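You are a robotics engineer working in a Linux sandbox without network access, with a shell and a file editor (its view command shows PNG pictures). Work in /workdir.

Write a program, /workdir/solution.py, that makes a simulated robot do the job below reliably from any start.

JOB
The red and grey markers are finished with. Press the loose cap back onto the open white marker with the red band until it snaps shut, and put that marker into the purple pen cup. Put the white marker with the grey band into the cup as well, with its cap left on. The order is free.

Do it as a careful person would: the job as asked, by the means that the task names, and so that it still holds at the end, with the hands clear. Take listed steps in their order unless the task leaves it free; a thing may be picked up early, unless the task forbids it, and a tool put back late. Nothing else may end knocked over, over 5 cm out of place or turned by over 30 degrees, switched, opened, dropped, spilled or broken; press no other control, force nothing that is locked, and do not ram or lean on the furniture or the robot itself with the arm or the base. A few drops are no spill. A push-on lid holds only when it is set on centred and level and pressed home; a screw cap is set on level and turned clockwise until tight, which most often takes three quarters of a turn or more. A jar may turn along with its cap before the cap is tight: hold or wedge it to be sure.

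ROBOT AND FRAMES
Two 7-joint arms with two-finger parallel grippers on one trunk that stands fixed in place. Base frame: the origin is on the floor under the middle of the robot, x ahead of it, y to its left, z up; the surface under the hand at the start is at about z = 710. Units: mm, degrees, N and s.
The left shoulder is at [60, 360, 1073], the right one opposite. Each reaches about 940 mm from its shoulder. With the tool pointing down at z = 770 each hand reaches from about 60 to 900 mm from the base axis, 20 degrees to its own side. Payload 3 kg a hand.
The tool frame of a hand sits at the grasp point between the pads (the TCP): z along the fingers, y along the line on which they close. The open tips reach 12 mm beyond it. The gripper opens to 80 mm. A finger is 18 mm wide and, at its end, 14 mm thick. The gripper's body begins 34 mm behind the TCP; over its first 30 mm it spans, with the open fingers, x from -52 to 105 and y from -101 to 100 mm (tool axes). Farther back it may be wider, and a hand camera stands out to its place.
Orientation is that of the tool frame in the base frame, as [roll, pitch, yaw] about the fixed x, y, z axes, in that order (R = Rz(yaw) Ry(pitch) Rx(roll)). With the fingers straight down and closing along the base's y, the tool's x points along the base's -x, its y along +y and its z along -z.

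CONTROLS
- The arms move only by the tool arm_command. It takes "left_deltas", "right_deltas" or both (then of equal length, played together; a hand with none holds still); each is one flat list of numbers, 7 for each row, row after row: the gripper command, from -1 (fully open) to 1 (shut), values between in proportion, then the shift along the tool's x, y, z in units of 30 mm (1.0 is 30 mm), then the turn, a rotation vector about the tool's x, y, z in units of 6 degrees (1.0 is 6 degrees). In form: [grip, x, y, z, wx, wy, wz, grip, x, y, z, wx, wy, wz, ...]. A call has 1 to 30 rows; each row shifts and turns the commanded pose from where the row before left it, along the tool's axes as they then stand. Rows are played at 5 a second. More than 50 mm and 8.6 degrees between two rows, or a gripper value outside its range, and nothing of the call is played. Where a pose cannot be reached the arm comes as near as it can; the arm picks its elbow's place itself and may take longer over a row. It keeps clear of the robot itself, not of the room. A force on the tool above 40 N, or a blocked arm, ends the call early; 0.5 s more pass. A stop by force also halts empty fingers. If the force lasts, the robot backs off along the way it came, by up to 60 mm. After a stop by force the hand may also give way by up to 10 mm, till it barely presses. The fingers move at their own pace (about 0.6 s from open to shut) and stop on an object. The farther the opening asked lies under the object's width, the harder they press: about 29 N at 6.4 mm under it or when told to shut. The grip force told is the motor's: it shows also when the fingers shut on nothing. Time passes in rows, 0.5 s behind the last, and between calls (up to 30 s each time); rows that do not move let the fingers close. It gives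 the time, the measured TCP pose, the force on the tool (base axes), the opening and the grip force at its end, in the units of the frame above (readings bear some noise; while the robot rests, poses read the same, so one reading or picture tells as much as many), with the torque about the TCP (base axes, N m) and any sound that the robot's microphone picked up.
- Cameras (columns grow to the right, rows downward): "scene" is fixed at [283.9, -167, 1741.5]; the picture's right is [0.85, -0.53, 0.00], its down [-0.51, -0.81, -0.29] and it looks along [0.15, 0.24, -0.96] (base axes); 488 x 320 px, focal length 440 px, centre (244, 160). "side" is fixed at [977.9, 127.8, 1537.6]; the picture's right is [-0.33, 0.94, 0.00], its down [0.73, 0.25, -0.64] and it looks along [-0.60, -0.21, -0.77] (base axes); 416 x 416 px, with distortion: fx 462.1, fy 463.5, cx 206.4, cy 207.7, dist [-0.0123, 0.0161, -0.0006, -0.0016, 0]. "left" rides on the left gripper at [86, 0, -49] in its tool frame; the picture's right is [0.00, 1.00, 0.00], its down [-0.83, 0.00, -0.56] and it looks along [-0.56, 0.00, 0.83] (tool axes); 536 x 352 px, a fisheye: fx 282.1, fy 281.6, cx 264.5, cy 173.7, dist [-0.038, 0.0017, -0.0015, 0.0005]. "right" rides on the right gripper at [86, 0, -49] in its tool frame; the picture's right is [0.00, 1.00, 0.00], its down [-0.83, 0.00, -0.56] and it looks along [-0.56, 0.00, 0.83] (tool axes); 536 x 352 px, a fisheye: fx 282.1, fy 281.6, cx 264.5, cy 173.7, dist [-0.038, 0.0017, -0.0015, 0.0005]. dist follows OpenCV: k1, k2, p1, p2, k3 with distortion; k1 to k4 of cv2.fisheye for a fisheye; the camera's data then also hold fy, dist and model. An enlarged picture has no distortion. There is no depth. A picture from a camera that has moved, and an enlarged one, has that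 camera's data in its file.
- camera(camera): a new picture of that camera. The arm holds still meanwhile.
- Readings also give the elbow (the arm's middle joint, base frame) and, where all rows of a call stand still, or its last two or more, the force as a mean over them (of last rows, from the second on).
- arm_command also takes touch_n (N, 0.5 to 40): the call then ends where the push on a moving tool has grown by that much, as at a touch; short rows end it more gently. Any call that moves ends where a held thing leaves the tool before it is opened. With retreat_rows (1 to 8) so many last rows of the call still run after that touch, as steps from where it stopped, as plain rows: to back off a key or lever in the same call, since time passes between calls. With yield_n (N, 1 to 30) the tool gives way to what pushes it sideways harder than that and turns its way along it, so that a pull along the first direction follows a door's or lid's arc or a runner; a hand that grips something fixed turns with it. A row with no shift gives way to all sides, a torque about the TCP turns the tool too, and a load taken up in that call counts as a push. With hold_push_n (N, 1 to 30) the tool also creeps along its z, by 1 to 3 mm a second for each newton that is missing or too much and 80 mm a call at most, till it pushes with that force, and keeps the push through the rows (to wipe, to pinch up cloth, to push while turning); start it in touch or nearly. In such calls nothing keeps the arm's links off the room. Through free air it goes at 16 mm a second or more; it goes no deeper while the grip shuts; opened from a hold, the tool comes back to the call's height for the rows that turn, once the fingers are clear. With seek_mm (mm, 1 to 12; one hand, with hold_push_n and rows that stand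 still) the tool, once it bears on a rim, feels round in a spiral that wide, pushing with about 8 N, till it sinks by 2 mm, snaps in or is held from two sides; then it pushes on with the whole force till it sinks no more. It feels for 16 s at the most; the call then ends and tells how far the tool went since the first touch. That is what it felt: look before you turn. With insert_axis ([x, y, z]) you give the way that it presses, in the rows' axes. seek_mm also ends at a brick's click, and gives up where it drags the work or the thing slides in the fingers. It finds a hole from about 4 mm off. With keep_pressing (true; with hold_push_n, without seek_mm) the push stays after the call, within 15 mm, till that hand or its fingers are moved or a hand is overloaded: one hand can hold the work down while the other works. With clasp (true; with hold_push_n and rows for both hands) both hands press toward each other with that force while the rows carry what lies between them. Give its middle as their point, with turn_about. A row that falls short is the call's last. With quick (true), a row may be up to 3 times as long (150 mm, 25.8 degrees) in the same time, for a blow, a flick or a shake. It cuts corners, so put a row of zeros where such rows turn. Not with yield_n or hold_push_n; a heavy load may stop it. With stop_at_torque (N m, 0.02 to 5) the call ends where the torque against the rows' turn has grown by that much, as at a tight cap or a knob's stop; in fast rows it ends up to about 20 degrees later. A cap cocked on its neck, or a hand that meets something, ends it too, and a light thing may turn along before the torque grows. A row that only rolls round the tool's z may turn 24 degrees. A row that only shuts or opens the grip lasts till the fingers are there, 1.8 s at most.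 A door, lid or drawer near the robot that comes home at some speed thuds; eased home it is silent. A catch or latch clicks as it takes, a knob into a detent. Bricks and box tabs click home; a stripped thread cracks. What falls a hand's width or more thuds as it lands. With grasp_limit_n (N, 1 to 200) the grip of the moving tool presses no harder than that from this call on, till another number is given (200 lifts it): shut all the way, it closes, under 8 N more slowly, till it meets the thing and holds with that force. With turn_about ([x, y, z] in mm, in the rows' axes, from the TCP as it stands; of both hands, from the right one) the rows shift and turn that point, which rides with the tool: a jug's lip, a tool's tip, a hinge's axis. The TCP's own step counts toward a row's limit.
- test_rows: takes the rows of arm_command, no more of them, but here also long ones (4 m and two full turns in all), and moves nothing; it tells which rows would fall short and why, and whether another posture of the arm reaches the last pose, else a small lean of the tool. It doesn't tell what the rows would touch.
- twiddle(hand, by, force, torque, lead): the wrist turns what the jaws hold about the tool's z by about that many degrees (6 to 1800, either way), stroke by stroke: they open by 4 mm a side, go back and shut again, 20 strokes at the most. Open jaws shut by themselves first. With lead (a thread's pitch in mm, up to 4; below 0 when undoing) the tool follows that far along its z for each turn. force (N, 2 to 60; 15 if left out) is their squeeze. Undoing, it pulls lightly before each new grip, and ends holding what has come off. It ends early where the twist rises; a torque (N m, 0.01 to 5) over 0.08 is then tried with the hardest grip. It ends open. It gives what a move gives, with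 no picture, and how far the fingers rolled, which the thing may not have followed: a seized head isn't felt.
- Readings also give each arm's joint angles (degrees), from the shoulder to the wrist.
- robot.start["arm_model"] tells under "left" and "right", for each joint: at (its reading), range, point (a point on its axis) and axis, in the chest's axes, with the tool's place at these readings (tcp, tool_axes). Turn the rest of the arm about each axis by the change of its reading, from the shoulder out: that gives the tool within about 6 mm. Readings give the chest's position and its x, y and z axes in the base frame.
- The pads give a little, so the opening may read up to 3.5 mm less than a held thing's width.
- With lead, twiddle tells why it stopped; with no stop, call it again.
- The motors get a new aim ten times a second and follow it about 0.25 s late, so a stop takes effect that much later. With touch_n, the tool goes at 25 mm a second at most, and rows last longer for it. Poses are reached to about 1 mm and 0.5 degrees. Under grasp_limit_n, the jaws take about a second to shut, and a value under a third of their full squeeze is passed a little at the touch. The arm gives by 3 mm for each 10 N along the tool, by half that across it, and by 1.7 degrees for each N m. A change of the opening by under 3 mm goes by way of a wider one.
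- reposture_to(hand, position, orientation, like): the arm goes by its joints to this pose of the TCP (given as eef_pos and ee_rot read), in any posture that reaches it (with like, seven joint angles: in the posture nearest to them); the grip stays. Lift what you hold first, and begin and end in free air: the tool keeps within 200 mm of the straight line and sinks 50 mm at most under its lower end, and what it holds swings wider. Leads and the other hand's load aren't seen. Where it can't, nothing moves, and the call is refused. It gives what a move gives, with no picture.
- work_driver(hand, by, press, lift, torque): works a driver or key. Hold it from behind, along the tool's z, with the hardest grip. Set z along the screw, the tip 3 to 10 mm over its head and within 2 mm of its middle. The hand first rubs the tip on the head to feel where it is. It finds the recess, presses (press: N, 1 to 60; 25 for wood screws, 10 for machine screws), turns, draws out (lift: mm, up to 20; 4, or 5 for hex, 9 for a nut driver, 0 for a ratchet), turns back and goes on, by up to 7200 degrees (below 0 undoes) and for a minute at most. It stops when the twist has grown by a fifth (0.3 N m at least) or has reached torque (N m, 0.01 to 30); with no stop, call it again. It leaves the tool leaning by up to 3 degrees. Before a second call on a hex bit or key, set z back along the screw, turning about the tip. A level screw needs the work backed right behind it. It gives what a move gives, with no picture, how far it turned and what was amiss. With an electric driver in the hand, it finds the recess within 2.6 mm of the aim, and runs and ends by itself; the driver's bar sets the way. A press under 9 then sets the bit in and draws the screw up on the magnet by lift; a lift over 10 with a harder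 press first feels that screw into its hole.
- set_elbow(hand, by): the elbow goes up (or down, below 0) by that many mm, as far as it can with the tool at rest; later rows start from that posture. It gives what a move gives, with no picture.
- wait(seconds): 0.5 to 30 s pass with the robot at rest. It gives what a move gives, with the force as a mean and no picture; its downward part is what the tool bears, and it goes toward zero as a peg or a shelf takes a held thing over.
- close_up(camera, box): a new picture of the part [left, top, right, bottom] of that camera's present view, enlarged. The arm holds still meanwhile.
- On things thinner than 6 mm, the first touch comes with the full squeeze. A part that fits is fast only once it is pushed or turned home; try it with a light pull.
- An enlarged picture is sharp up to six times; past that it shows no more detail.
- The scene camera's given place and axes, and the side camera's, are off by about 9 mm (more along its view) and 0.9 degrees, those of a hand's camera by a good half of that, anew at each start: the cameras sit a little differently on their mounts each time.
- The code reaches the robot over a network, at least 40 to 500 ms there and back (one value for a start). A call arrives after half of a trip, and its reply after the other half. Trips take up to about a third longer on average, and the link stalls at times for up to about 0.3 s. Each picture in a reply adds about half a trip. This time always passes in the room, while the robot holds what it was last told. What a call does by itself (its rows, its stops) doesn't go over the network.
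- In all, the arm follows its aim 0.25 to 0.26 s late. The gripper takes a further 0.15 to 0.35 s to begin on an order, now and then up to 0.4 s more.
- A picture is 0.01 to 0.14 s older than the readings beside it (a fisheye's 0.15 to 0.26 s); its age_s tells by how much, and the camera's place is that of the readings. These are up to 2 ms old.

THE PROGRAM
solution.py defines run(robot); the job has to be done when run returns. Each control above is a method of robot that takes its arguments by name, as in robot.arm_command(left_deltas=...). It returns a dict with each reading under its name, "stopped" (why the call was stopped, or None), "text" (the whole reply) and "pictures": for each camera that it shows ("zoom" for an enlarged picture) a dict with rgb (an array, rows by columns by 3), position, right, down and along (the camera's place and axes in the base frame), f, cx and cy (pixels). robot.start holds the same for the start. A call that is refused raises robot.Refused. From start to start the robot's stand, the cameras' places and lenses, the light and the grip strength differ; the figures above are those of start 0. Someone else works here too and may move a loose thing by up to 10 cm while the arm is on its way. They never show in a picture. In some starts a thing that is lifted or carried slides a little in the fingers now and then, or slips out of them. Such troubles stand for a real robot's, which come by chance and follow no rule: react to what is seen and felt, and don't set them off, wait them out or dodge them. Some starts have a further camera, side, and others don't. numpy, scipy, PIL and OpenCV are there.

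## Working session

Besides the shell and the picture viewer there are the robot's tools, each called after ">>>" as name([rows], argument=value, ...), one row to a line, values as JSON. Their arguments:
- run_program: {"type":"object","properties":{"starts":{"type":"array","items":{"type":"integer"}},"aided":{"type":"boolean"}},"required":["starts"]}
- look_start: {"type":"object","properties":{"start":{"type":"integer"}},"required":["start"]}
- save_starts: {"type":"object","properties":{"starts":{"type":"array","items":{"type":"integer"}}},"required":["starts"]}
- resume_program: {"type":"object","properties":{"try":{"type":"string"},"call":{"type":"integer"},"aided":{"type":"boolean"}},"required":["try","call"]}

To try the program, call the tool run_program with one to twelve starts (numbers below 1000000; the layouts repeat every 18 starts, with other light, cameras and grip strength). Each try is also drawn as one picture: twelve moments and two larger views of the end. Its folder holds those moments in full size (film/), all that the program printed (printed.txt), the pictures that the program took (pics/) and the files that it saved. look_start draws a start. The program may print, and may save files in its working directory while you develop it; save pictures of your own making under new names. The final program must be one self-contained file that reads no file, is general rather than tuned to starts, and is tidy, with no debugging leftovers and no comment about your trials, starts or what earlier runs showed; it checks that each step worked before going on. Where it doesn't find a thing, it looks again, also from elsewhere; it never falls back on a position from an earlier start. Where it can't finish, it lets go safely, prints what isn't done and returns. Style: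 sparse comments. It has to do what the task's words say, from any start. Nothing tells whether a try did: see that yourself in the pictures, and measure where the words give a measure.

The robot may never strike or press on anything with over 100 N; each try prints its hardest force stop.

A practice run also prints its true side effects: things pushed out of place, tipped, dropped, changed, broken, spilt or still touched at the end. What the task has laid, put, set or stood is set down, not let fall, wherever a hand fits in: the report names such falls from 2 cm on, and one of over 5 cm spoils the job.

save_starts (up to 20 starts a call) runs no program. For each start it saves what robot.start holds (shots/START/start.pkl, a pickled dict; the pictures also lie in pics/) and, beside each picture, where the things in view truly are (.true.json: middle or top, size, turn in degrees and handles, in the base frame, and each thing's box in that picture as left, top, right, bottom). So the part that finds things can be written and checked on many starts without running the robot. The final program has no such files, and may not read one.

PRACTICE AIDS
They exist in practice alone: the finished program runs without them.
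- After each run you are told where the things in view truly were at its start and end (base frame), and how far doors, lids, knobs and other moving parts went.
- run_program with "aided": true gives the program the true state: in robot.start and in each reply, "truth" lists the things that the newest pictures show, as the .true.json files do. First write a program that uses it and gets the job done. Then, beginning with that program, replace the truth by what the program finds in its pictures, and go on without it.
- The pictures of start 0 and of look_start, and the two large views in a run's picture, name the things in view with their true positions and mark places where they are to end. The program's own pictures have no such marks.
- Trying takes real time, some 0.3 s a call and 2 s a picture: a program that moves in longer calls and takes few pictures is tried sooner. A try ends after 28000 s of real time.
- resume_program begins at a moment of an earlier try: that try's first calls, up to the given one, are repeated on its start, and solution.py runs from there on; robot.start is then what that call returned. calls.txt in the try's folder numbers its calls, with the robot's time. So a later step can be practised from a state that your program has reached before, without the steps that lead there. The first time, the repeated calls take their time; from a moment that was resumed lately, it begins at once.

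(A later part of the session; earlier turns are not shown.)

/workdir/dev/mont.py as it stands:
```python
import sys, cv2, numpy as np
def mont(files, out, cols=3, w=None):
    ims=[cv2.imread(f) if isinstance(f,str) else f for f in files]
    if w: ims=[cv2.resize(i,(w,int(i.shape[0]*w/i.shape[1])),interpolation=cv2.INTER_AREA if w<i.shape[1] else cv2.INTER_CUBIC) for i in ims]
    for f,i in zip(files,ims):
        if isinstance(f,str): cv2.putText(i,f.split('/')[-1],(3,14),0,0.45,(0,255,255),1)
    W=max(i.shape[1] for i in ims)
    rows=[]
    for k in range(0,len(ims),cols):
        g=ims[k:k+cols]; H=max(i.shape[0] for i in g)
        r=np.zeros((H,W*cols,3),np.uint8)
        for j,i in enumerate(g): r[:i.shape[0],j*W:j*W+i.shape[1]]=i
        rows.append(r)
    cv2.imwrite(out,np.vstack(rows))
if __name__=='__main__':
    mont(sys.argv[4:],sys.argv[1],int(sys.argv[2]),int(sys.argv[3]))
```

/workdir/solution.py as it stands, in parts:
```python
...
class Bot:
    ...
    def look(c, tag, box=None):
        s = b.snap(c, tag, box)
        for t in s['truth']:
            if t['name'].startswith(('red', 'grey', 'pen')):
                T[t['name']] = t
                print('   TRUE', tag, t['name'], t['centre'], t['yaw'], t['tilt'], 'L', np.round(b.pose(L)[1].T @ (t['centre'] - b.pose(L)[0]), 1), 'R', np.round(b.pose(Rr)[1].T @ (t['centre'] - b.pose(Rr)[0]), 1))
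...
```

```bash
cd /workdir; for n in 5 7; do grep -B2 -A3 "STOP.*40 N" runs/007_start$n/printed.txt | cut -c1-200; echo; done; python3 dev/mont.py v/m.png 3 500 $(for n in 3 11 12; do ls runs/007_start$n/pics/*_right.png | sed -n 2,3p; done | awk '{a[NR]=$0} END{print a[1],a[3],a[5],a[2],a[4],a[6]}')
```

```text
   TRUE grey high red marker cap [408.0, 82.0, 828.0] -47.0 18 L [ 140.5 -217.5  171.8] R [166.   79.1  43.9]
move right [330. -84. 776.] err [ 1.4 -2.  -2.6] 0.45 [-71.7, -30.3, 130.8, 149.9, 67.9, 24.1, 86.3] w 35.4 0.0 F [0.4, -0.3, -0.1] t 95.2
STOP stopped in row 9 (right hand): the force on the tool passed its limit at 40 N (the readings are from after the stop); the commanded pose is now the measured one
move right [330. -84. 724.] err [ 0.4 -1.  -1.6] 0.45 [-80.4, -39.0, 141.7, 144.3, 81.3, 23.1, 76.5] w 35.4 0.0 F [0.6, -0.3, 0.4] t 98.0
grip right 11.8 31.9 [0.0, 0.6, 0.5] 99.5
snap right grasped [('red marker', [425.0, 79.0, 776.0], 18)]

move right [330. -34. 776.] err [ 1.9 -0.6 -4.6] 0.66 [-67.9, -35.8, 129.6, 143.4, 66.4, 29.0, 93.2] w 35.5 0.0 F [-0.3, 0.1, -0.1] t 75.6
move right [330. -34. 724.] err [ 1.7 -1.  -1.8] 0.54 [-75.2, -42.9, 138.7, 138.8, 76.6, 27.3, 85.9] w 35.3 0.1 F [0.6, -1.5, 5.9] t 79.3
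STOP stopped in row 1 (right hand): the force on the tool passed its limit at 40 N (the readings are from after the stop); the commanded pose is now the measured one
grip right 30.0 3.7 [-0.2, -0.1, -1.0] 80.3
snap right grasped [('red marker', [422.0, 130.0, 773.0], 27)]
   TRUE grasped red marker [422.0, 130.0, 773.0] -127.0 27 L [ 127.1 -169.4  227.5] R [163.1  95.3 -51.2]
```

View /workdir/v/m.png

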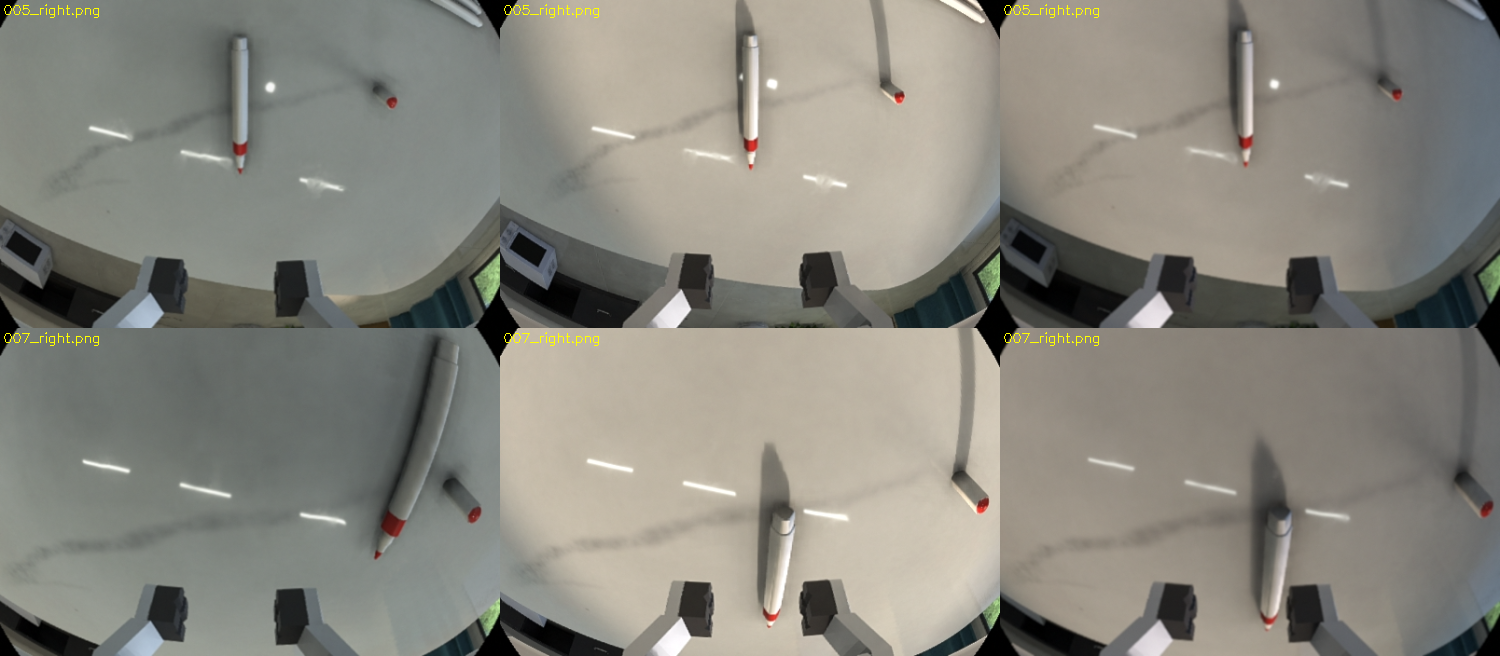

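```bash
cd /workdir; cat > dev/core.py <<'E'
"""Cap the open red marker, then stand it and the grey marker in the purple pen cup."""
import itertools

import cv2
import numpy as np
from scipy import ndimage
from scipy.optimize import least_squares
from scipy.spatial.transform import Rotation

UP = np.array([0.0, 0.0, 1.0])

# Marker profile in mm along its axis, counted from the middle of the open marker.
TAIL, BODY, BAND, MOUTH, NIB, CAP_TOP = -64.0, -55.0, 27.0, 40.0, 59.5, 70.0
RADIUS = 6.2
CAP_LENGTH = CAP_TOP - MOUTH

CUP_HEIGHT, CUP_RADIUS, CUP_FLOOR = 98.0, 43.0, 3.0
CUP_INNER_LOW, CUP_INNER_HIGH = 33.0, 40.0

FINGERTIP = 12.0
CAMERA_AT = np.array([86.0, 0.0, -49.0])
CAMERA_ALONG = np.array([-0.5627, 0.0, 0.8267])


class Setback(Exception):
    """A step did not work; the job goes on from a fresh look."""


def unit(v):
    return np.asarray(v, float) / np.linalg.norm(v, axis=-1, keepdims=True)


def heading(deg):
    return np.array([np.cos(np.radians(deg)), np.sin(np.radians(deg)), 0.0])


def bearing(v):
    return np.degrees(np.arctan2(v[1], v[0]))


def wrap(deg, period=360.0):
    return (deg + period / 2) % period - period / 2


def turn(rotvec):
    return Rotation.from_rotvec(rotvec).as_matrix()


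def swing(a, b):
    """Rotation vector of the shortest turn from direction a to direction b."""
    axis = np.cross(a, b)
    return axis / (np.linalg.norm(axis) + 1e-12) * np.arctan2(np.linalg.norm(axis), a @ b)


def down(yaw, pitch=0.0):
    """Fingers down, the camera looking toward yaw; pitch swings the fingers that way."""
    return Rotation.from_euler('yz', [180 - pitch, yaw], degrees=True).as_matrix()


def frame(z, x):
    z = unit(z)
    x = unit(x - z * (z @ x))
    return np.column_stack([x, np.cross(z, x), z])


def lean_and_yaw(R):
    lean = swing(-UP, R[:, 2])
    return lean, bearing(-turn(-lean) @ R[:, 0])


class Picture:
    """An image with its camera; mount is the camera's offset (shift, turn) in its own axes."""

    def __init__(self, data, mount=np.zeros(6)):
        self.data = data
        self.rgb = np.asarray(data['rgb'])
        self.size = np.array(self.rgb.shape[1::-1])
        self.focal = np.array([data['f'], data.get('fy', data['f'])])
        self.centre = np.array([data['cx'], data['cy']]) - 0.5
        self.fisheye = data.get('model') == 'fisheye'
        axes = np.column_stack([data['right'], data['down'], data['along']])
        self.eye = data['position'] + axes @ mount[:3]
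        self.axes = axes @ turn(mount[3:])

    def project(self, points):
        q = (np.asarray(points, float) - self.eye) @ self.axes
        if not self.fisheye:
            return self.centre + self.focal * q[..., :2] / np.maximum(q[..., 2:], 1e-3)
        r = np.linalg.norm(q[..., :2], axis=-1, keepdims=True) + 1e-9
        angle = np.minimum(np.arctan2(r, q[..., 2:]), 1.5)
        bent = angle * np.polyval([*self.data['dist'][::-1], 1.0], angle ** 2)
        return self.centre + self.focal * q[..., :2] * bent / r

    def rays(self, pixels):
        q = (np.asarray(pixels, float) - self.centre) / self.focal
        if self.fisheye:
            flat = cv2.fisheye.undistortPoints(q.reshape(-1, 1, 2), np.eye(3), np.asarray(self.data['dist']))
            q = flat.reshape(q.shape)
        return unit(np.concatenate([q, np.ones_like(q[..., :1])], -1)) @ self.axes.T

    def on_plane(self, pixels, point, normal=UP):
        rays = self.rays(pixels)
        return self.eye + rays * ((point - self.eye) @ normal / (rays @ normal))[..., None]

    def shows(self, points, margin=0):
        pixels = self.project(points)
        return ((pixels >= margin) & (pixels <= self.size - 1 - margin)).all(-1)

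    def sample(self, points, image=None):
        """The image's values where a 2-D array of points appears."""
        pixels = self.project(points).astype(np.float32)
        image = self.rgb if image is None else image
        return cv2.remap(image.astype(np.float32), pixels, None, cv2.INTER_LINEAR, borderMode=cv2.BORDER_REPLICATE)


class Arm:
    def __init__(self, robot, state, name):
        self.robot, self.state, self.name = robot, state, name
        self.side = 1 if name == 'left' else -1
        self.shoulder = np.array(state['chest position']) + robot.start['arm_model'][name]['point'][0]
        self.lens = dict(robot.start['pictures'][name])
        self.mount = np.zeros(6)
        self.opening = 80.0
        self.yaw = 0.0
        self.heard = ''

    @property
    def p(self):
        return np.array(self.state[self.name + '_eef_pos'], float)

    @property
    def R(self):
        return Rotation.from_euler('xyz', self.state[self.name + '_ee_rot'], degrees=True).as_matrix()

    @property
    def width(self):
        return self.state[self.name + '_width']

    def holding(self):
        return self.opening == 0 and 7.0 < self.width < 16.0

    def note(self, reply):
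        self.state.update(reply)
        self.heard += reply.get('heard', '')
        self.yaw += wrap(lean_and_yaw(self.R)[1] - self.yaw)
        return reply

    def force(self):
        return np.array(self.note(self.robot.wait(seconds=0.6))[self.name + '_mean force'])

    def wrist_turn(self, p, R):
        """How far the last joint would stand from the middle of its range, and the yaw it takes."""
        middle = bearing(p - self.shoulder) - 45 * self.side
        off = wrap(lean_and_yaw(R)[1] - middle)
        return abs(off), middle + off

    def rows(self, poses):
        rows, p, R = [], self.p, self.R
        for q, Q in poses:
            spin = Rotation.from_matrix(R.T @ Q).as_rotvec(degrees=True)
            rows.append([1 - self.opening / 40, *(R.T @ (q - p) / 30), *(spin / 6)])
            p, R = q, Q
        return rows

    def play(self, poses, **options):
        """Run through the poses; True if nothing stopped the arm."""
        rows = self.rows(poses)
        for i in range(0, len(rows), 30):
            flat = [float(v) for row in rows[i:i + 30] for v in row]
            if self.note(self.robot.arm_command(**{self.name + '_deltas': flat}, **options))['stopped']:
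                return False
        return True

    def path(self, corners, R, step=35.0):
        """Poses along the corners that end at rest, turning the way the wrist allows."""
        points = np.array([self.p, *corners], float)
        lean0, lean1 = lean_and_yaw(self.R)[0], lean_and_yaw(R)[0]
        spin = self.wrist_turn(points[-1], R)[1] - self.yaw
        if abs(wrap(spin)) < 45:
            spin = wrap(spin)
        legs = np.linalg.norm(np.diff(points, axis=0), axis=1) / step + 1e-6
        main = len(legs) // 2
        legs[main] = max(legs[main], (abs(spin) + np.degrees(np.linalg.norm(lean1 - lean0))) / 8.0)
        marks = np.r_[0, np.cumsum(legs)]
        pace = np.r_[0.5, np.ones(int(marks[-1])), 0.5, 0.2]
        poses = []
        for t in np.cumsum(pace) / pace.sum() * marks[-1]:
            k = np.clip((t - marks[main]) / legs[main], 0, 1)
            place = np.array([np.interp(t, marks, axis) for axis in points.T])
            poses.append((place, turn(lean0 + k * (lean1 - lean0)) @ down(self.yaw + k * spin)))
        return poses

    def move(self, p, R=None, step=35.0, **options):
        return self.play(self.path([p], self.R if R is None else R, step), **options)

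    def settle(self, p, R, tolerance=0.7, **options):
        for _ in range(3):
            if np.linalg.norm(p - self.p) > tolerance and not self.move(self.p + 0.8 * (p - self.p), R, 3.0, **options):
                return False
        return np.linalg.norm(p - self.p) < tolerance + 2.0

    def grip(self, opening):
        self.opening = opening
        for _ in range(3):
            self.play([(self.p, self.R)])
            if abs(self.width - opening) < 2.0 or (opening == 0 and self.width < 16.0):
                break

    def view(self, target, distance, R):
        """Where the TCP stands when the camera looks at the target."""
        return target - R @ (CAMERA_ALONG * distance + CAMERA_AT)

    def camera(self):
        """The camera as it stands now, without a new image."""
        right, along = self.R[:, 1], self.R @ CAMERA_ALONG
        place = dict(position=self.p + self.R @ CAMERA_AT, right=right, down=np.cross(along, right), along=along)
        return Picture({**self.lens, **place}, self.mount)

    def picture(self):
        return Picture(self.note(self.robot.camera(camera=self.name))['pictures'][self.name], self.mount)

    def close_up(self, points, margin):
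        """An enlarged picture of the points and margin mm around them."""
        camera = self.camera()
        points = np.atleast_2d(points)
        pixels = camera.project(points)
        pad = margin * camera.focal[0] / np.linalg.norm(points - camera.eye, axis=1).min()
        half = np.clip(np.ptp(pixels, axis=0).max() / 2 + pad, 40, camera.size.min() / 2 - 1)
        middle = np.clip((pixels.min(0) + pixels.max(0)) / 2, half, camera.size - half)
        box = [int(v) for v in (*(middle - half), *(middle + half))]
        return Picture(self.note(self.robot.close_up(camera=self.name, box=box))['pictures']['zoom'], self.mount)
E
cat > dev/spy.py <<'E'


import pickle as _pk, sys as _sys, time as _time
class Spy:
    def __init__(self, robot):
        self._r = robot; self.start = robot.start; self.Refused = robot.Refused
        self.shots = []; self.f = open('log.txt', 'w'); self.n = 0; self.st = dict(robot.start)
    def log(self, *a):
        print(*a, file=self.f); self.f.flush()
    def save(self):
        _pk.dump(self.shots, open('shots.pkl', 'wb'))
    def __getattr__(self, name):
        fn = getattr(self._r, name)
        def call(**kw):
            rep = fn(**kw); self.n += 1; self.st.update(rep); st = self.st
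            fr = _sys._getframe(1); stack = []
            while fr and len(stack) < 7:
                if fr.f_code.co_name not in ('play', 'note', '<listcomp>', '<module>', '<genexpr>'): stack.append(fr.f_code.co_name)
                fr = fr.f_back
            tag = '<'.join(stack[:4])
            h = kw.get('camera') or kw.get('hand') or ('left' if 'left_deltas' in kw else 'right' if 'right_deltas' in kw else None)
            extra = [l for l in rep['text'].split('\n') if not l.startswith(('left_', 'right_', 'time', 'chest', 'left joints', 'right joints', 'stops so', 'taken')) and 'times; it has' not in l]
            line = f"{self.n} {st['time']:.0f}s {name[:5]} {tag}"
            if h in ('left', 'right'):
                line += f" {h[0]} {np.round(st[h + '_eef_pos']).astype(int).tolist()} w{st[h + '_width']}"
                if name == 'arm_command': line += f" F{st[h + '_force']} j{np.round(st[h + '_joint angles']).astype(int).tolist()}"
            if name == 'wait': line += f" L{rep['left_mean force']} R{rep['right_mean force']}"
            self.log(line, *[e[:170] for e in extra])
            poses = {a: (np.array(st[a + '_eef_pos']), Rotation.from_euler('xyz', st[a + '_ee_rot'], degrees=True).as_matrix(), st[a + '_width']) for a in ('left', 'right')}
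            for c, p in rep.get('pictures', {}).items():
                self.shots.append(dict(p, tag=tag, cam=h, n=self.n, truth=rep.get('truth'), poses=poses))
            if name in ('arm_command', 'close_up', 'camera'):
                for t in rep.get('truth') or []:
                    if t['name'].startswith(('red', 'grey')):
                        for a, (p, R, w) in poses.items():
                            q = R.T @ (t['centre'] - p)
                            if 7 < w < 16 and abs(q[1]) < 8 and np.linalg.norm(q) < 90 and name != 'arm_command':
                                self.log('      INHAND', a[0], t['name'], np.round(q, 1).tolist(), 'tilt', t['tilt'])
            return rep
        return call
E
cat > dev/d1.py <<'E'

def run(robot):
    robot = Spy(robot)
    try: job(robot)
    except Exception as e:
        import traceback; robot.log(traceback.format_exc()); print('EXC', e)
    robot.save()

def job(robot):
    state = dict(robot.start)
    L, R = Arm(robot, state, 'left'), Arm(robot, state, 'right')
    T = {}
    def P(n):
        for t in state.get('truth', []): T[t['name']] = np.array(t['centre'], float)
        return T[n]
    dy = np.array([0, P('pen cup')[1] - 161, 0]); P('red marker')
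    def park(a): a.play(a.path([a.p * [1, 1, 0] + [0, 0, 1000], [520, 380 * a.side, 1000], [520, 380 * a.side, 1000]], down(0)))
    def survey(a):
        Q = down(0, -34); a.move(a.view(np.array([520, -60, 710.]), 380, Q), Q); a.picture()
    def cal(a, views):
        tg = np.array([445, -130, 710.]) + dy
        for yaw, pitch, d in views:
            Q = down(yaw, pitch); a.move(a.view(tg, d, Q), Q); a.close_up(tg, d * 0.42)
    def cupv(a):
        c = P('pen cup') * [1, 1, 0] + [0, 0, 770]; Q = down(0, -34)
        for o in [(0, 0), (0, 55), (-40, 45), (40, 45), (0, 25)]:
            a.move(a.view(c + [*o, 0], 240, Q), Q); a.close_up(c, 68)
    park(L)
    survey(R)
    R.close_up(P('grey marker'), 90); R.close_up(np.array([620, 29, 725]) + dy, 40)
    cal(R, [(-60, -10, 260), (0, -40, 210), (80, -5, 260)])
    park(R)
    cal(L, [(-20, -10, 290), (-100, -25, 250)])
    cupv(L)
    park(L)
    def pick(a, name, hd):
        a.grip(32)
        m = P(name); a.move(m + [0, 0, 200], down(hd))
        a.move(m + [0, 0, 100], down(hd)); a.picture(); m = P(name)
        a.move(m + [0, 0, 45], down(hd)); a.picture(); m = P(name)
        a.move(m + [0, 0, 25], down(hd)); a.move(m + [0, 0, 12], down(hd), 4); a.move(m + [0, 0, 8], down(hd), 1.5, touch_n=4)
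        a.grip(0); a.picture()
        held = a.R.T @ (m - a.p); held[1] = 0
        a.move(m + [0, 0, 170], step=20)
        return held
    def stage(a, held):
        Q = down(-90 * a.side, 45); M = np.array([650, 50 * a.side - 70, 835.])
        a.play(a.path([a.p, M + [0, 0, 60], M - Q @ held], Q)); a.picture()
        return a.p + a.R @ held, -a.R[:, 0]
    M, u = stage(R, pick(R, 'red marker', 17.3))
    c = np.array([620, 29, 725.]) + dy
    L.grip(32); L.move(c + [-20, 60, 170], down(0)); L.move(c + [0, 20, 80], down(0)); L.close_up(c, 30); c = P('red marker cap')
    L.move(c + [0, 0, 42], down(0)); L.close_up(c, 25)
    L.move(c + [0, 0, 30], down(0), 5); L.move(c + [0, 0, 8], down(0), 5); L.grip(0)
    inL = L.R.T @ (c - [0, 0, 15] - L.p); inL[1] = 0
    L.close_up(c, 25)
    L.move(c + [0, 60, 190], step=20)
    Q = frame(-u, np.array([-1., 0, 0]))
    L.move(M + u * 100 - Q @ inL, Q); L.move(M + u * 78 - Q @ inL, Q, 8)
    L.close_up([M + u * 20, L.p - L.R[:, 2] * 10], 10)
    L.move(M + u * 68 - Q @ inL, Q, 4); L.settle(M + u * 68 - Q @ inL, Q)
    R.close_up(M + u * 68, 10)
    L.move(M + u * 48 - Q @ inL, Q, 4, touch_n=5); L.move(M + u * 30 - Q @ inL, Q, 1.5, touch_n=9)
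    L.move(L.p + u * 4, Q, 2)
    def letgo(H, T):
        H.grip(40); H.move(H.p - H.R[:, 2] * 70); H.close_up([M - u * 64, M + u * 70], 12); T.close_up([M - u * 64, M + u * 70], 12)
        park(H)
    def insert(a, bot, rim):
        C = P('pen cup') * [1, 1, 0]
        b = C + [*bot, 713]; d = unit(C + [*rim, 808] - b)
        Q = frame(-d, -heading(bearing(rim) - 90))
        a.play(a.path([a.p * [1, 1, 0] + [0, 0, 1000], b + d * 285, b + d * 280], Q)); a.close_up([a.p, a.p - d * 280], 20)
        if not a.holding(): return
        a.settle(b + d * 275, Q)
        if a.move(b + d * 165, Q, 10, touch_n=4): a.move(b + d * 128, Q, 3, touch_n=3)
        a.grip(22); a.move(a.p + d * 60, step=8)
    letgo(R, L)
    insert(L, (8, 16), (10, 31))
    cupv(L)
    L.move([400, 200, 1000], down(0))
    M, u = stage(L, pick(L, 'grey marker', -89))
    R.grip(32); Q = frame(-u, np.array([-1., 0, 0]))
    R.move(M + u * 150, Q); R.move(M + u * 100, Q, 10); R.close_up([M, M + u * 70], 20)
    R.move(M + u * 63, Q, 5); R.settle(M + u * 63, Q); R.grip(0)
    letgo(L, R)
    insert(R, (-8, 18), (-15, 29))
    Q = down(0, -34); c = P('pen cup'); R.move(R.view(c, 260, Q), Q); R.close_up(c, 68)
E
cat dev/core.py dev/spy.py dev/d1.py > solution.py
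```

```text
(no output)
```

>>> run_program(starts=[11], aided=true)

```text
start 11: the program ran to its end; ended at 207 s after 121 calls; force stops 0; side effects: none; picture: runs/008_start11/film.png
truly, at the start (base frame, mm): red marker middle [681.0, -131.0, 716.0], turned -127.0 degrees; pen cup middle [432.0, 111.0, 759.0], turned -90.0 degrees; grey marker middle [330.0, -34.0, 716.0], turned -92.0 degrees; lilac marker cap middle [465.0, 131.0, 820.0], turned -154.0 degrees; mint green marker cap middle [451.0, 123.0, 823.0], turned -139.0 degrees; pine green marker cap middle [463.0, 90.0, 826.0], turned 106.0 degrees; light blue marker cap middle [397.0, 117.0, 831.0], turned 27.0 degrees; salmon marker cap middle [451.0, 80.0, 829.0], turned 79.0 degrees; yellow marker cap middle [438.0, 72.0, 825.0], turned 84.0 degrees; turquoise marker cap middle [423.0, 74.0, 825.0], turned 101.0 degrees; orchid pink marker cap middle [403.0, 87.0, 819.0], turned 62.0 degrees; pine green marker middle [456.0, 109.0, 775.0], turned 106.0 degrees; lilac marker middle [443.0, 118.0, 772.0], turned -154.0 degrees; light blue marker middle [407.0, 123.0, 777.0], turned 27.0 degrees; salmon marker middle [455.0, 94.0, 777.0], turned 79.0 degrees; mint green marker middle [435.0, 107.0, 774.0], turned -139.0 degrees
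truly, at the end (base frame, mm): red marker middle [447.0, 135.0, 778.0], turned -112.0 degrees; pen cup middle [432.0, 111.0, 759.0], turned -90.0 degrees; grey marker middle [418.0, 137.0, 778.0], turned -63.0 degrees; pine green marker cap middle [462.0, 91.0, 828.0], turned 101.0 degrees; red marker cap middle [448.0, 144.0, 832.0], turned -111.0 degrees; salmon marker cap middle [451.0, 79.0, 829.0], turned 80.0 degrees; mint green marker cap middle [451.0, 122.0, 824.0], turned -140.0 degrees; lilac marker cap middle [466.0, 130.0, 821.0], turned -164.0 degrees; yellow marker cap middle [438.0, 72.0, 825.0], turned 84.0 degrees; grey marker cap middle [415.0, 143.0, 832.0], turned -63.0 degrees; turquoise marker cap middle [423.0, 75.0, 826.0], turned 114.0 degrees; light blue marker cap middle [396.0, 107.0, 831.0], turned 29.0 degrees; orchid pink marker cap middle [403.0, 88.0, 819.0], turned 65.0 degrees; pine green marker middle [459.0, 107.0, 776.0], turned 101.0 degrees; salmon marker middle [455.0, 94.0, 777.0], turned 80.0 degrees; yellow marker middle [442.0, 93.0, 775.0], turned 84.0 degrees
```

```bash
cd /workdir; ls; ls runs; cat dev/core.py
```

```text
dev
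pics
runs
shots
solution.py
start0
v
002_start0
003_start0
004_start0
005_start0
006_start0
007_start1
007_start10
007_start11
007_start12
007_start2
007_start3
007_start4
007_start5
007_start6
007_start7
007_start8
007_start9
008_start11
"""Cap the open red marker, then stand it and the grey marker in the purple pen cup."""
import itertools

import cv2
import numpy as np
from scipy import ndimage
from scipy.optimize import least_squares
from scipy.spatial.transform import Rotation

UP = np.array([0.0, 0.0, 1.0])

# Marker profile in mm along its axis, counted from the middle of the open marker.
TAIL, BODY, BAND, MOUTH, NIB, CAP_TOP = -64.0, -55.0, 27.0, 40.0, 59.5, 70.0
RADIUS = 6.2
CAP_LENGTH = CAP_TOP - MOUTH

CUP_HEIGHT, CUP_RADIUS, CUP_FLOOR = 98.0, 43.0, 3.0
CUP_INNER_LOW, CUP_INNER_HIGH = 33.0, 40.0

FINGERTIP = 12.0
CAMERA_AT = np.array([86.0, 0.0, -49.0])
CAMERA_ALONG = np.array([-0.5627, 0.0, 0.8267])


class Setback(Exception):
    """A step did not work; the job goes on from a fresh look."""


def unit(v):
    return np.asarray(v, float) / np.linalg.norm(v, axis=-1, keepdims=True)


def heading(deg):
    return np.array([np.cos(np.radians(deg)), np.sin(np.radians(deg)), 0.0])


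def bearing(v):
    return np.degrees(np.arctan2(v[1], v[0]))


def wrap(deg, period=360.0):
    return (deg + period / 2) % period - period / 2


def turn(rotvec):
    return Rotation.from_rotvec(rotvec).as_matrix()


def swing(a, b):
    """Rotation vector of the shortest turn from direction a to direction b."""
    axis = np.cross(a, b)
    return axis / (np.linalg.norm(axis) + 1e-12) * np.arctan2(np.linalg.norm(axis), a @ b)


def down(yaw, pitch=0.0):
    """Fingers down, the camera looking toward yaw; pitch swings the fingers that way."""
    return Rotation.from_euler('yz', [180 - pitch, yaw], degrees=True).as_matrix()


def frame(z, x):
    z = unit(z)
    x = unit(x - z * (z @ x))
    return np.column_stack([x, np.cross(z, x), z])


def lean_and_yaw(R):
    lean = swing(-UP, R[:, 2])
    return lean, bearing(-turn(-lean) @ R[:, 0])


class Picture:
    """An image with its camera; mount is the camera's offset (shift, turn) in its own axes."""

    def __init__(self, data, mount=np.zeros(6)):
        self.data = data
        self.rgb = np.asarray(data['rgb'])
        self.size = np.array(self.rgb.shape[1::-1])
        self.focal = np.array([data['f'], data.get('fy', data['f'])])
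        self.centre = np.array([data['cx'], data['cy']]) - 0.5
        self.fisheye = data.get('model') == 'fisheye'
        axes = np.column_stack([data['right'], data['down'], data['along']])
        self.eye = data['position'] + axes @ mount[:3]
        self.axes = axes @ turn(mount[3:])

    def project(self, points):
        q = (np.asarray(points, float) - self.eye) @ self.axes
        if not self.fisheye:
            return self.centre + self.focal * q[..., :2] / np.maximum(q[..., 2:], 1e-3)
        r = np.linalg.norm(q[..., :2], axis=-1, keepdims=True) + 1e-9
        angle = np.minimum(np.arctan2(r, q[..., 2:]), 1.5)
        bent = angle * np.polyval([*self.data['dist'][::-1], 1.0], angle ** 2)
        return self.centre + self.focal * q[..., :2] * bent / r

    def rays(self, pixels):
        q = (np.asarray(pixels, float) - self.centre) / self.focal
        if self.fisheye:
            flat = cv2.fisheye.undistortPoints(q.reshape(-1, 1, 2), np.eye(3), np.asarray(self.data['dist']))
            q = flat.reshape(q.shape)
        return unit(np.concatenate([q, np.ones_like(q[..., :1])], -1)) @ self.axes.T

    def on_plane(self, pixels, point, normal=UP):
        rays = self.rays(pixels)
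        return self.eye + rays * ((point - self.eye) @ normal / (rays @ normal))[..., None]

    def shows(self, points, margin=0):
        pixels = self.project(points)
        return ((pixels >= margin) & (pixels <= self.size - 1 - margin)).all(-1)

    def sample(self, points, image=None):
        """The image's values where a 2-D array of points appears."""
        pixels = self.project(points).astype(np.float32)
        image = self.rgb if image is None else image
        return cv2.remap(image.astype(np.float32), pixels, None, cv2.INTER_LINEAR, borderMode=cv2.BORDER_REPLICATE)


class Arm:
    def __init__(self, robot, state, name):
        self.robot, self.state, self.name = robot, state, name
        self.side = 1 if name == 'left' else -1
        self.shoulder = np.array(state['chest position']) + robot.start['arm_model'][name]['point'][0]
        self.lens = dict(robot.start['pictures'][name])
        self.mount = np.zeros(6)
        self.opening = 80.0
        self.yaw = 0.0
        self.heard = ''

    @property
    def p(self):
        return np.array(self.state[self.name + '_eef_pos'], float)

    @property
    def R(self):
        return Rotation.from_euler('xyz', self.state[self.name + '_ee_rot'], degrees=True).as_matrix()

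    @property
    def width(self):
        return self.state[self.name + '_width']

    def holding(self):
        return self.opening == 0 and 7.0 < self.width < 16.0

    def note(self, reply):
        self.state.update(reply)
        self.heard += reply.get('heard', '')
        self.yaw += wrap(lean_and_yaw(self.R)[1] - self.yaw)
        return reply

    def force(self):
        return np.array(self.note(self.robot.wait(seconds=0.6))[self.name + '_mean force'])

    def wrist_turn(self, p, R):
        """How far the last joint would stand from the middle of its range, and the yaw it takes."""
        middle = bearing(p - self.shoulder) - 45 * self.side
        off = wrap(lean_and_yaw(R)[1] - middle)
        return abs(off), middle + off

    def rows(self, poses):
        rows, p, R = [], self.p, self.R
        for q, Q in poses:
            spin = Rotation.from_matrix(R.T @ Q).as_rotvec(degrees=True)
            rows.append([1 - self.opening / 40, *(R.T @ (q - p) / 30), *(spin / 6)])
            p, R = q, Q
        return rows

    def play(self, poses, **options):
        """Run through the poses; True if nothing stopped the arm."""
        rows = self.rows(poses)
        for i in range(0, len(rows), 30):
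            flat = [float(v) for row in rows[i:i + 30] for v in row]
            if self.note(self.robot.arm_command(**{self.name + '_deltas': flat}, **options))['stopped']:
                return False
        return True

    def path(self, corners, R, step=35.0):
        """Poses along the corners that end at rest, turning the way the wrist allows."""
        points = np.array([self.p, *corners], float)
        lean0, lean1 = lean_and_yaw(self.R)[0], lean_and_yaw(R)[0]
        spin = self.wrist_turn(points[-1], R)[1] - self.yaw
        if abs(wrap(spin)) < 45:
            spin = wrap(spin)
        legs = np.linalg.norm(np.diff(points, axis=0), axis=1) / step + 1e-6
        main = len(legs) // 2
        legs[main] = max(legs[main], (abs(spin) + np.degrees(np.linalg.norm(lean1 - lean0))) / 8.0)
        marks = np.r_[0, np.cumsum(legs)]
        pace = np.r_[0.5, np.ones(int(marks[-1])), 0.5, 0.2]
        poses = []
        for t in np.cumsum(pace) / pace.sum() * marks[-1]:
            k = np.clip((t - marks[main]) / legs[main], 0, 1)
            place = np.array([np.interp(t, marks, axis) for axis in points.T])
            poses.append((place, turn(lean0 + k * (lean1 - lean0)) @ down(self.yaw + k * spin)))
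        return poses

    def move(self, p, R=None, step=35.0, **options):
        return self.play(self.path([p], self.R if R is None else R, step), **options)

    def settle(self, p, R, tolerance=0.7, **options):
        for _ in range(3):
            if np.linalg.norm(p - self.p) > tolerance and not self.move(self.p + 0.8 * (p - self.p), R, 3.0, **options):
                return False
        return np.linalg.norm(p - self.p) < tolerance + 2.0

    def grip(self, opening):
        self.opening = opening
        for _ in range(3):
            self.play([(self.p, self.R)])
            if abs(self.width - opening) < 2.0 or (opening == 0 and self.width < 16.0):
                break

    def view(self, target, distance, R):
        """Where the TCP stands when the camera looks at the target."""
        return target - R @ (CAMERA_ALONG * distance + CAMERA_AT)

    def camera(self):
        """The camera as it stands now, without a new image."""
        right, along = self.R[:, 1], self.R @ CAMERA_ALONG
        place = dict(position=self.p + self.R @ CAMERA_AT, right=right, down=np.cross(along, right), along=along)
        return Picture({**self.lens, **place}, self.mount)

    def picture(self):
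        return Picture(self.note(self.robot.camera(camera=self.name))['pictures'][self.name], self.mount)

    def close_up(self, points, margin):
        """An enlarged picture of the points and margin mm around them."""
        camera = self.camera()
        points = np.atleast_2d(points)
        pixels = camera.project(points)
        pad = margin * camera.focal[0] / np.linalg.norm(points - camera.eye, axis=1).min()
        half = np.clip(np.ptp(pixels, axis=0).max() / 2 + pad, 40, camera.size.min() / 2 - 1)
        middle = np.clip((pixels.min(0) + pixels.max(0)) / 2, half, camera.size - half)
        box = [int(v) for v in (*(middle - half), *(middle + half))]
        return Picture(self.note(self.robot.close_up(camera=self.name, box=box))['pictures']['zoom'], self.mount)
```

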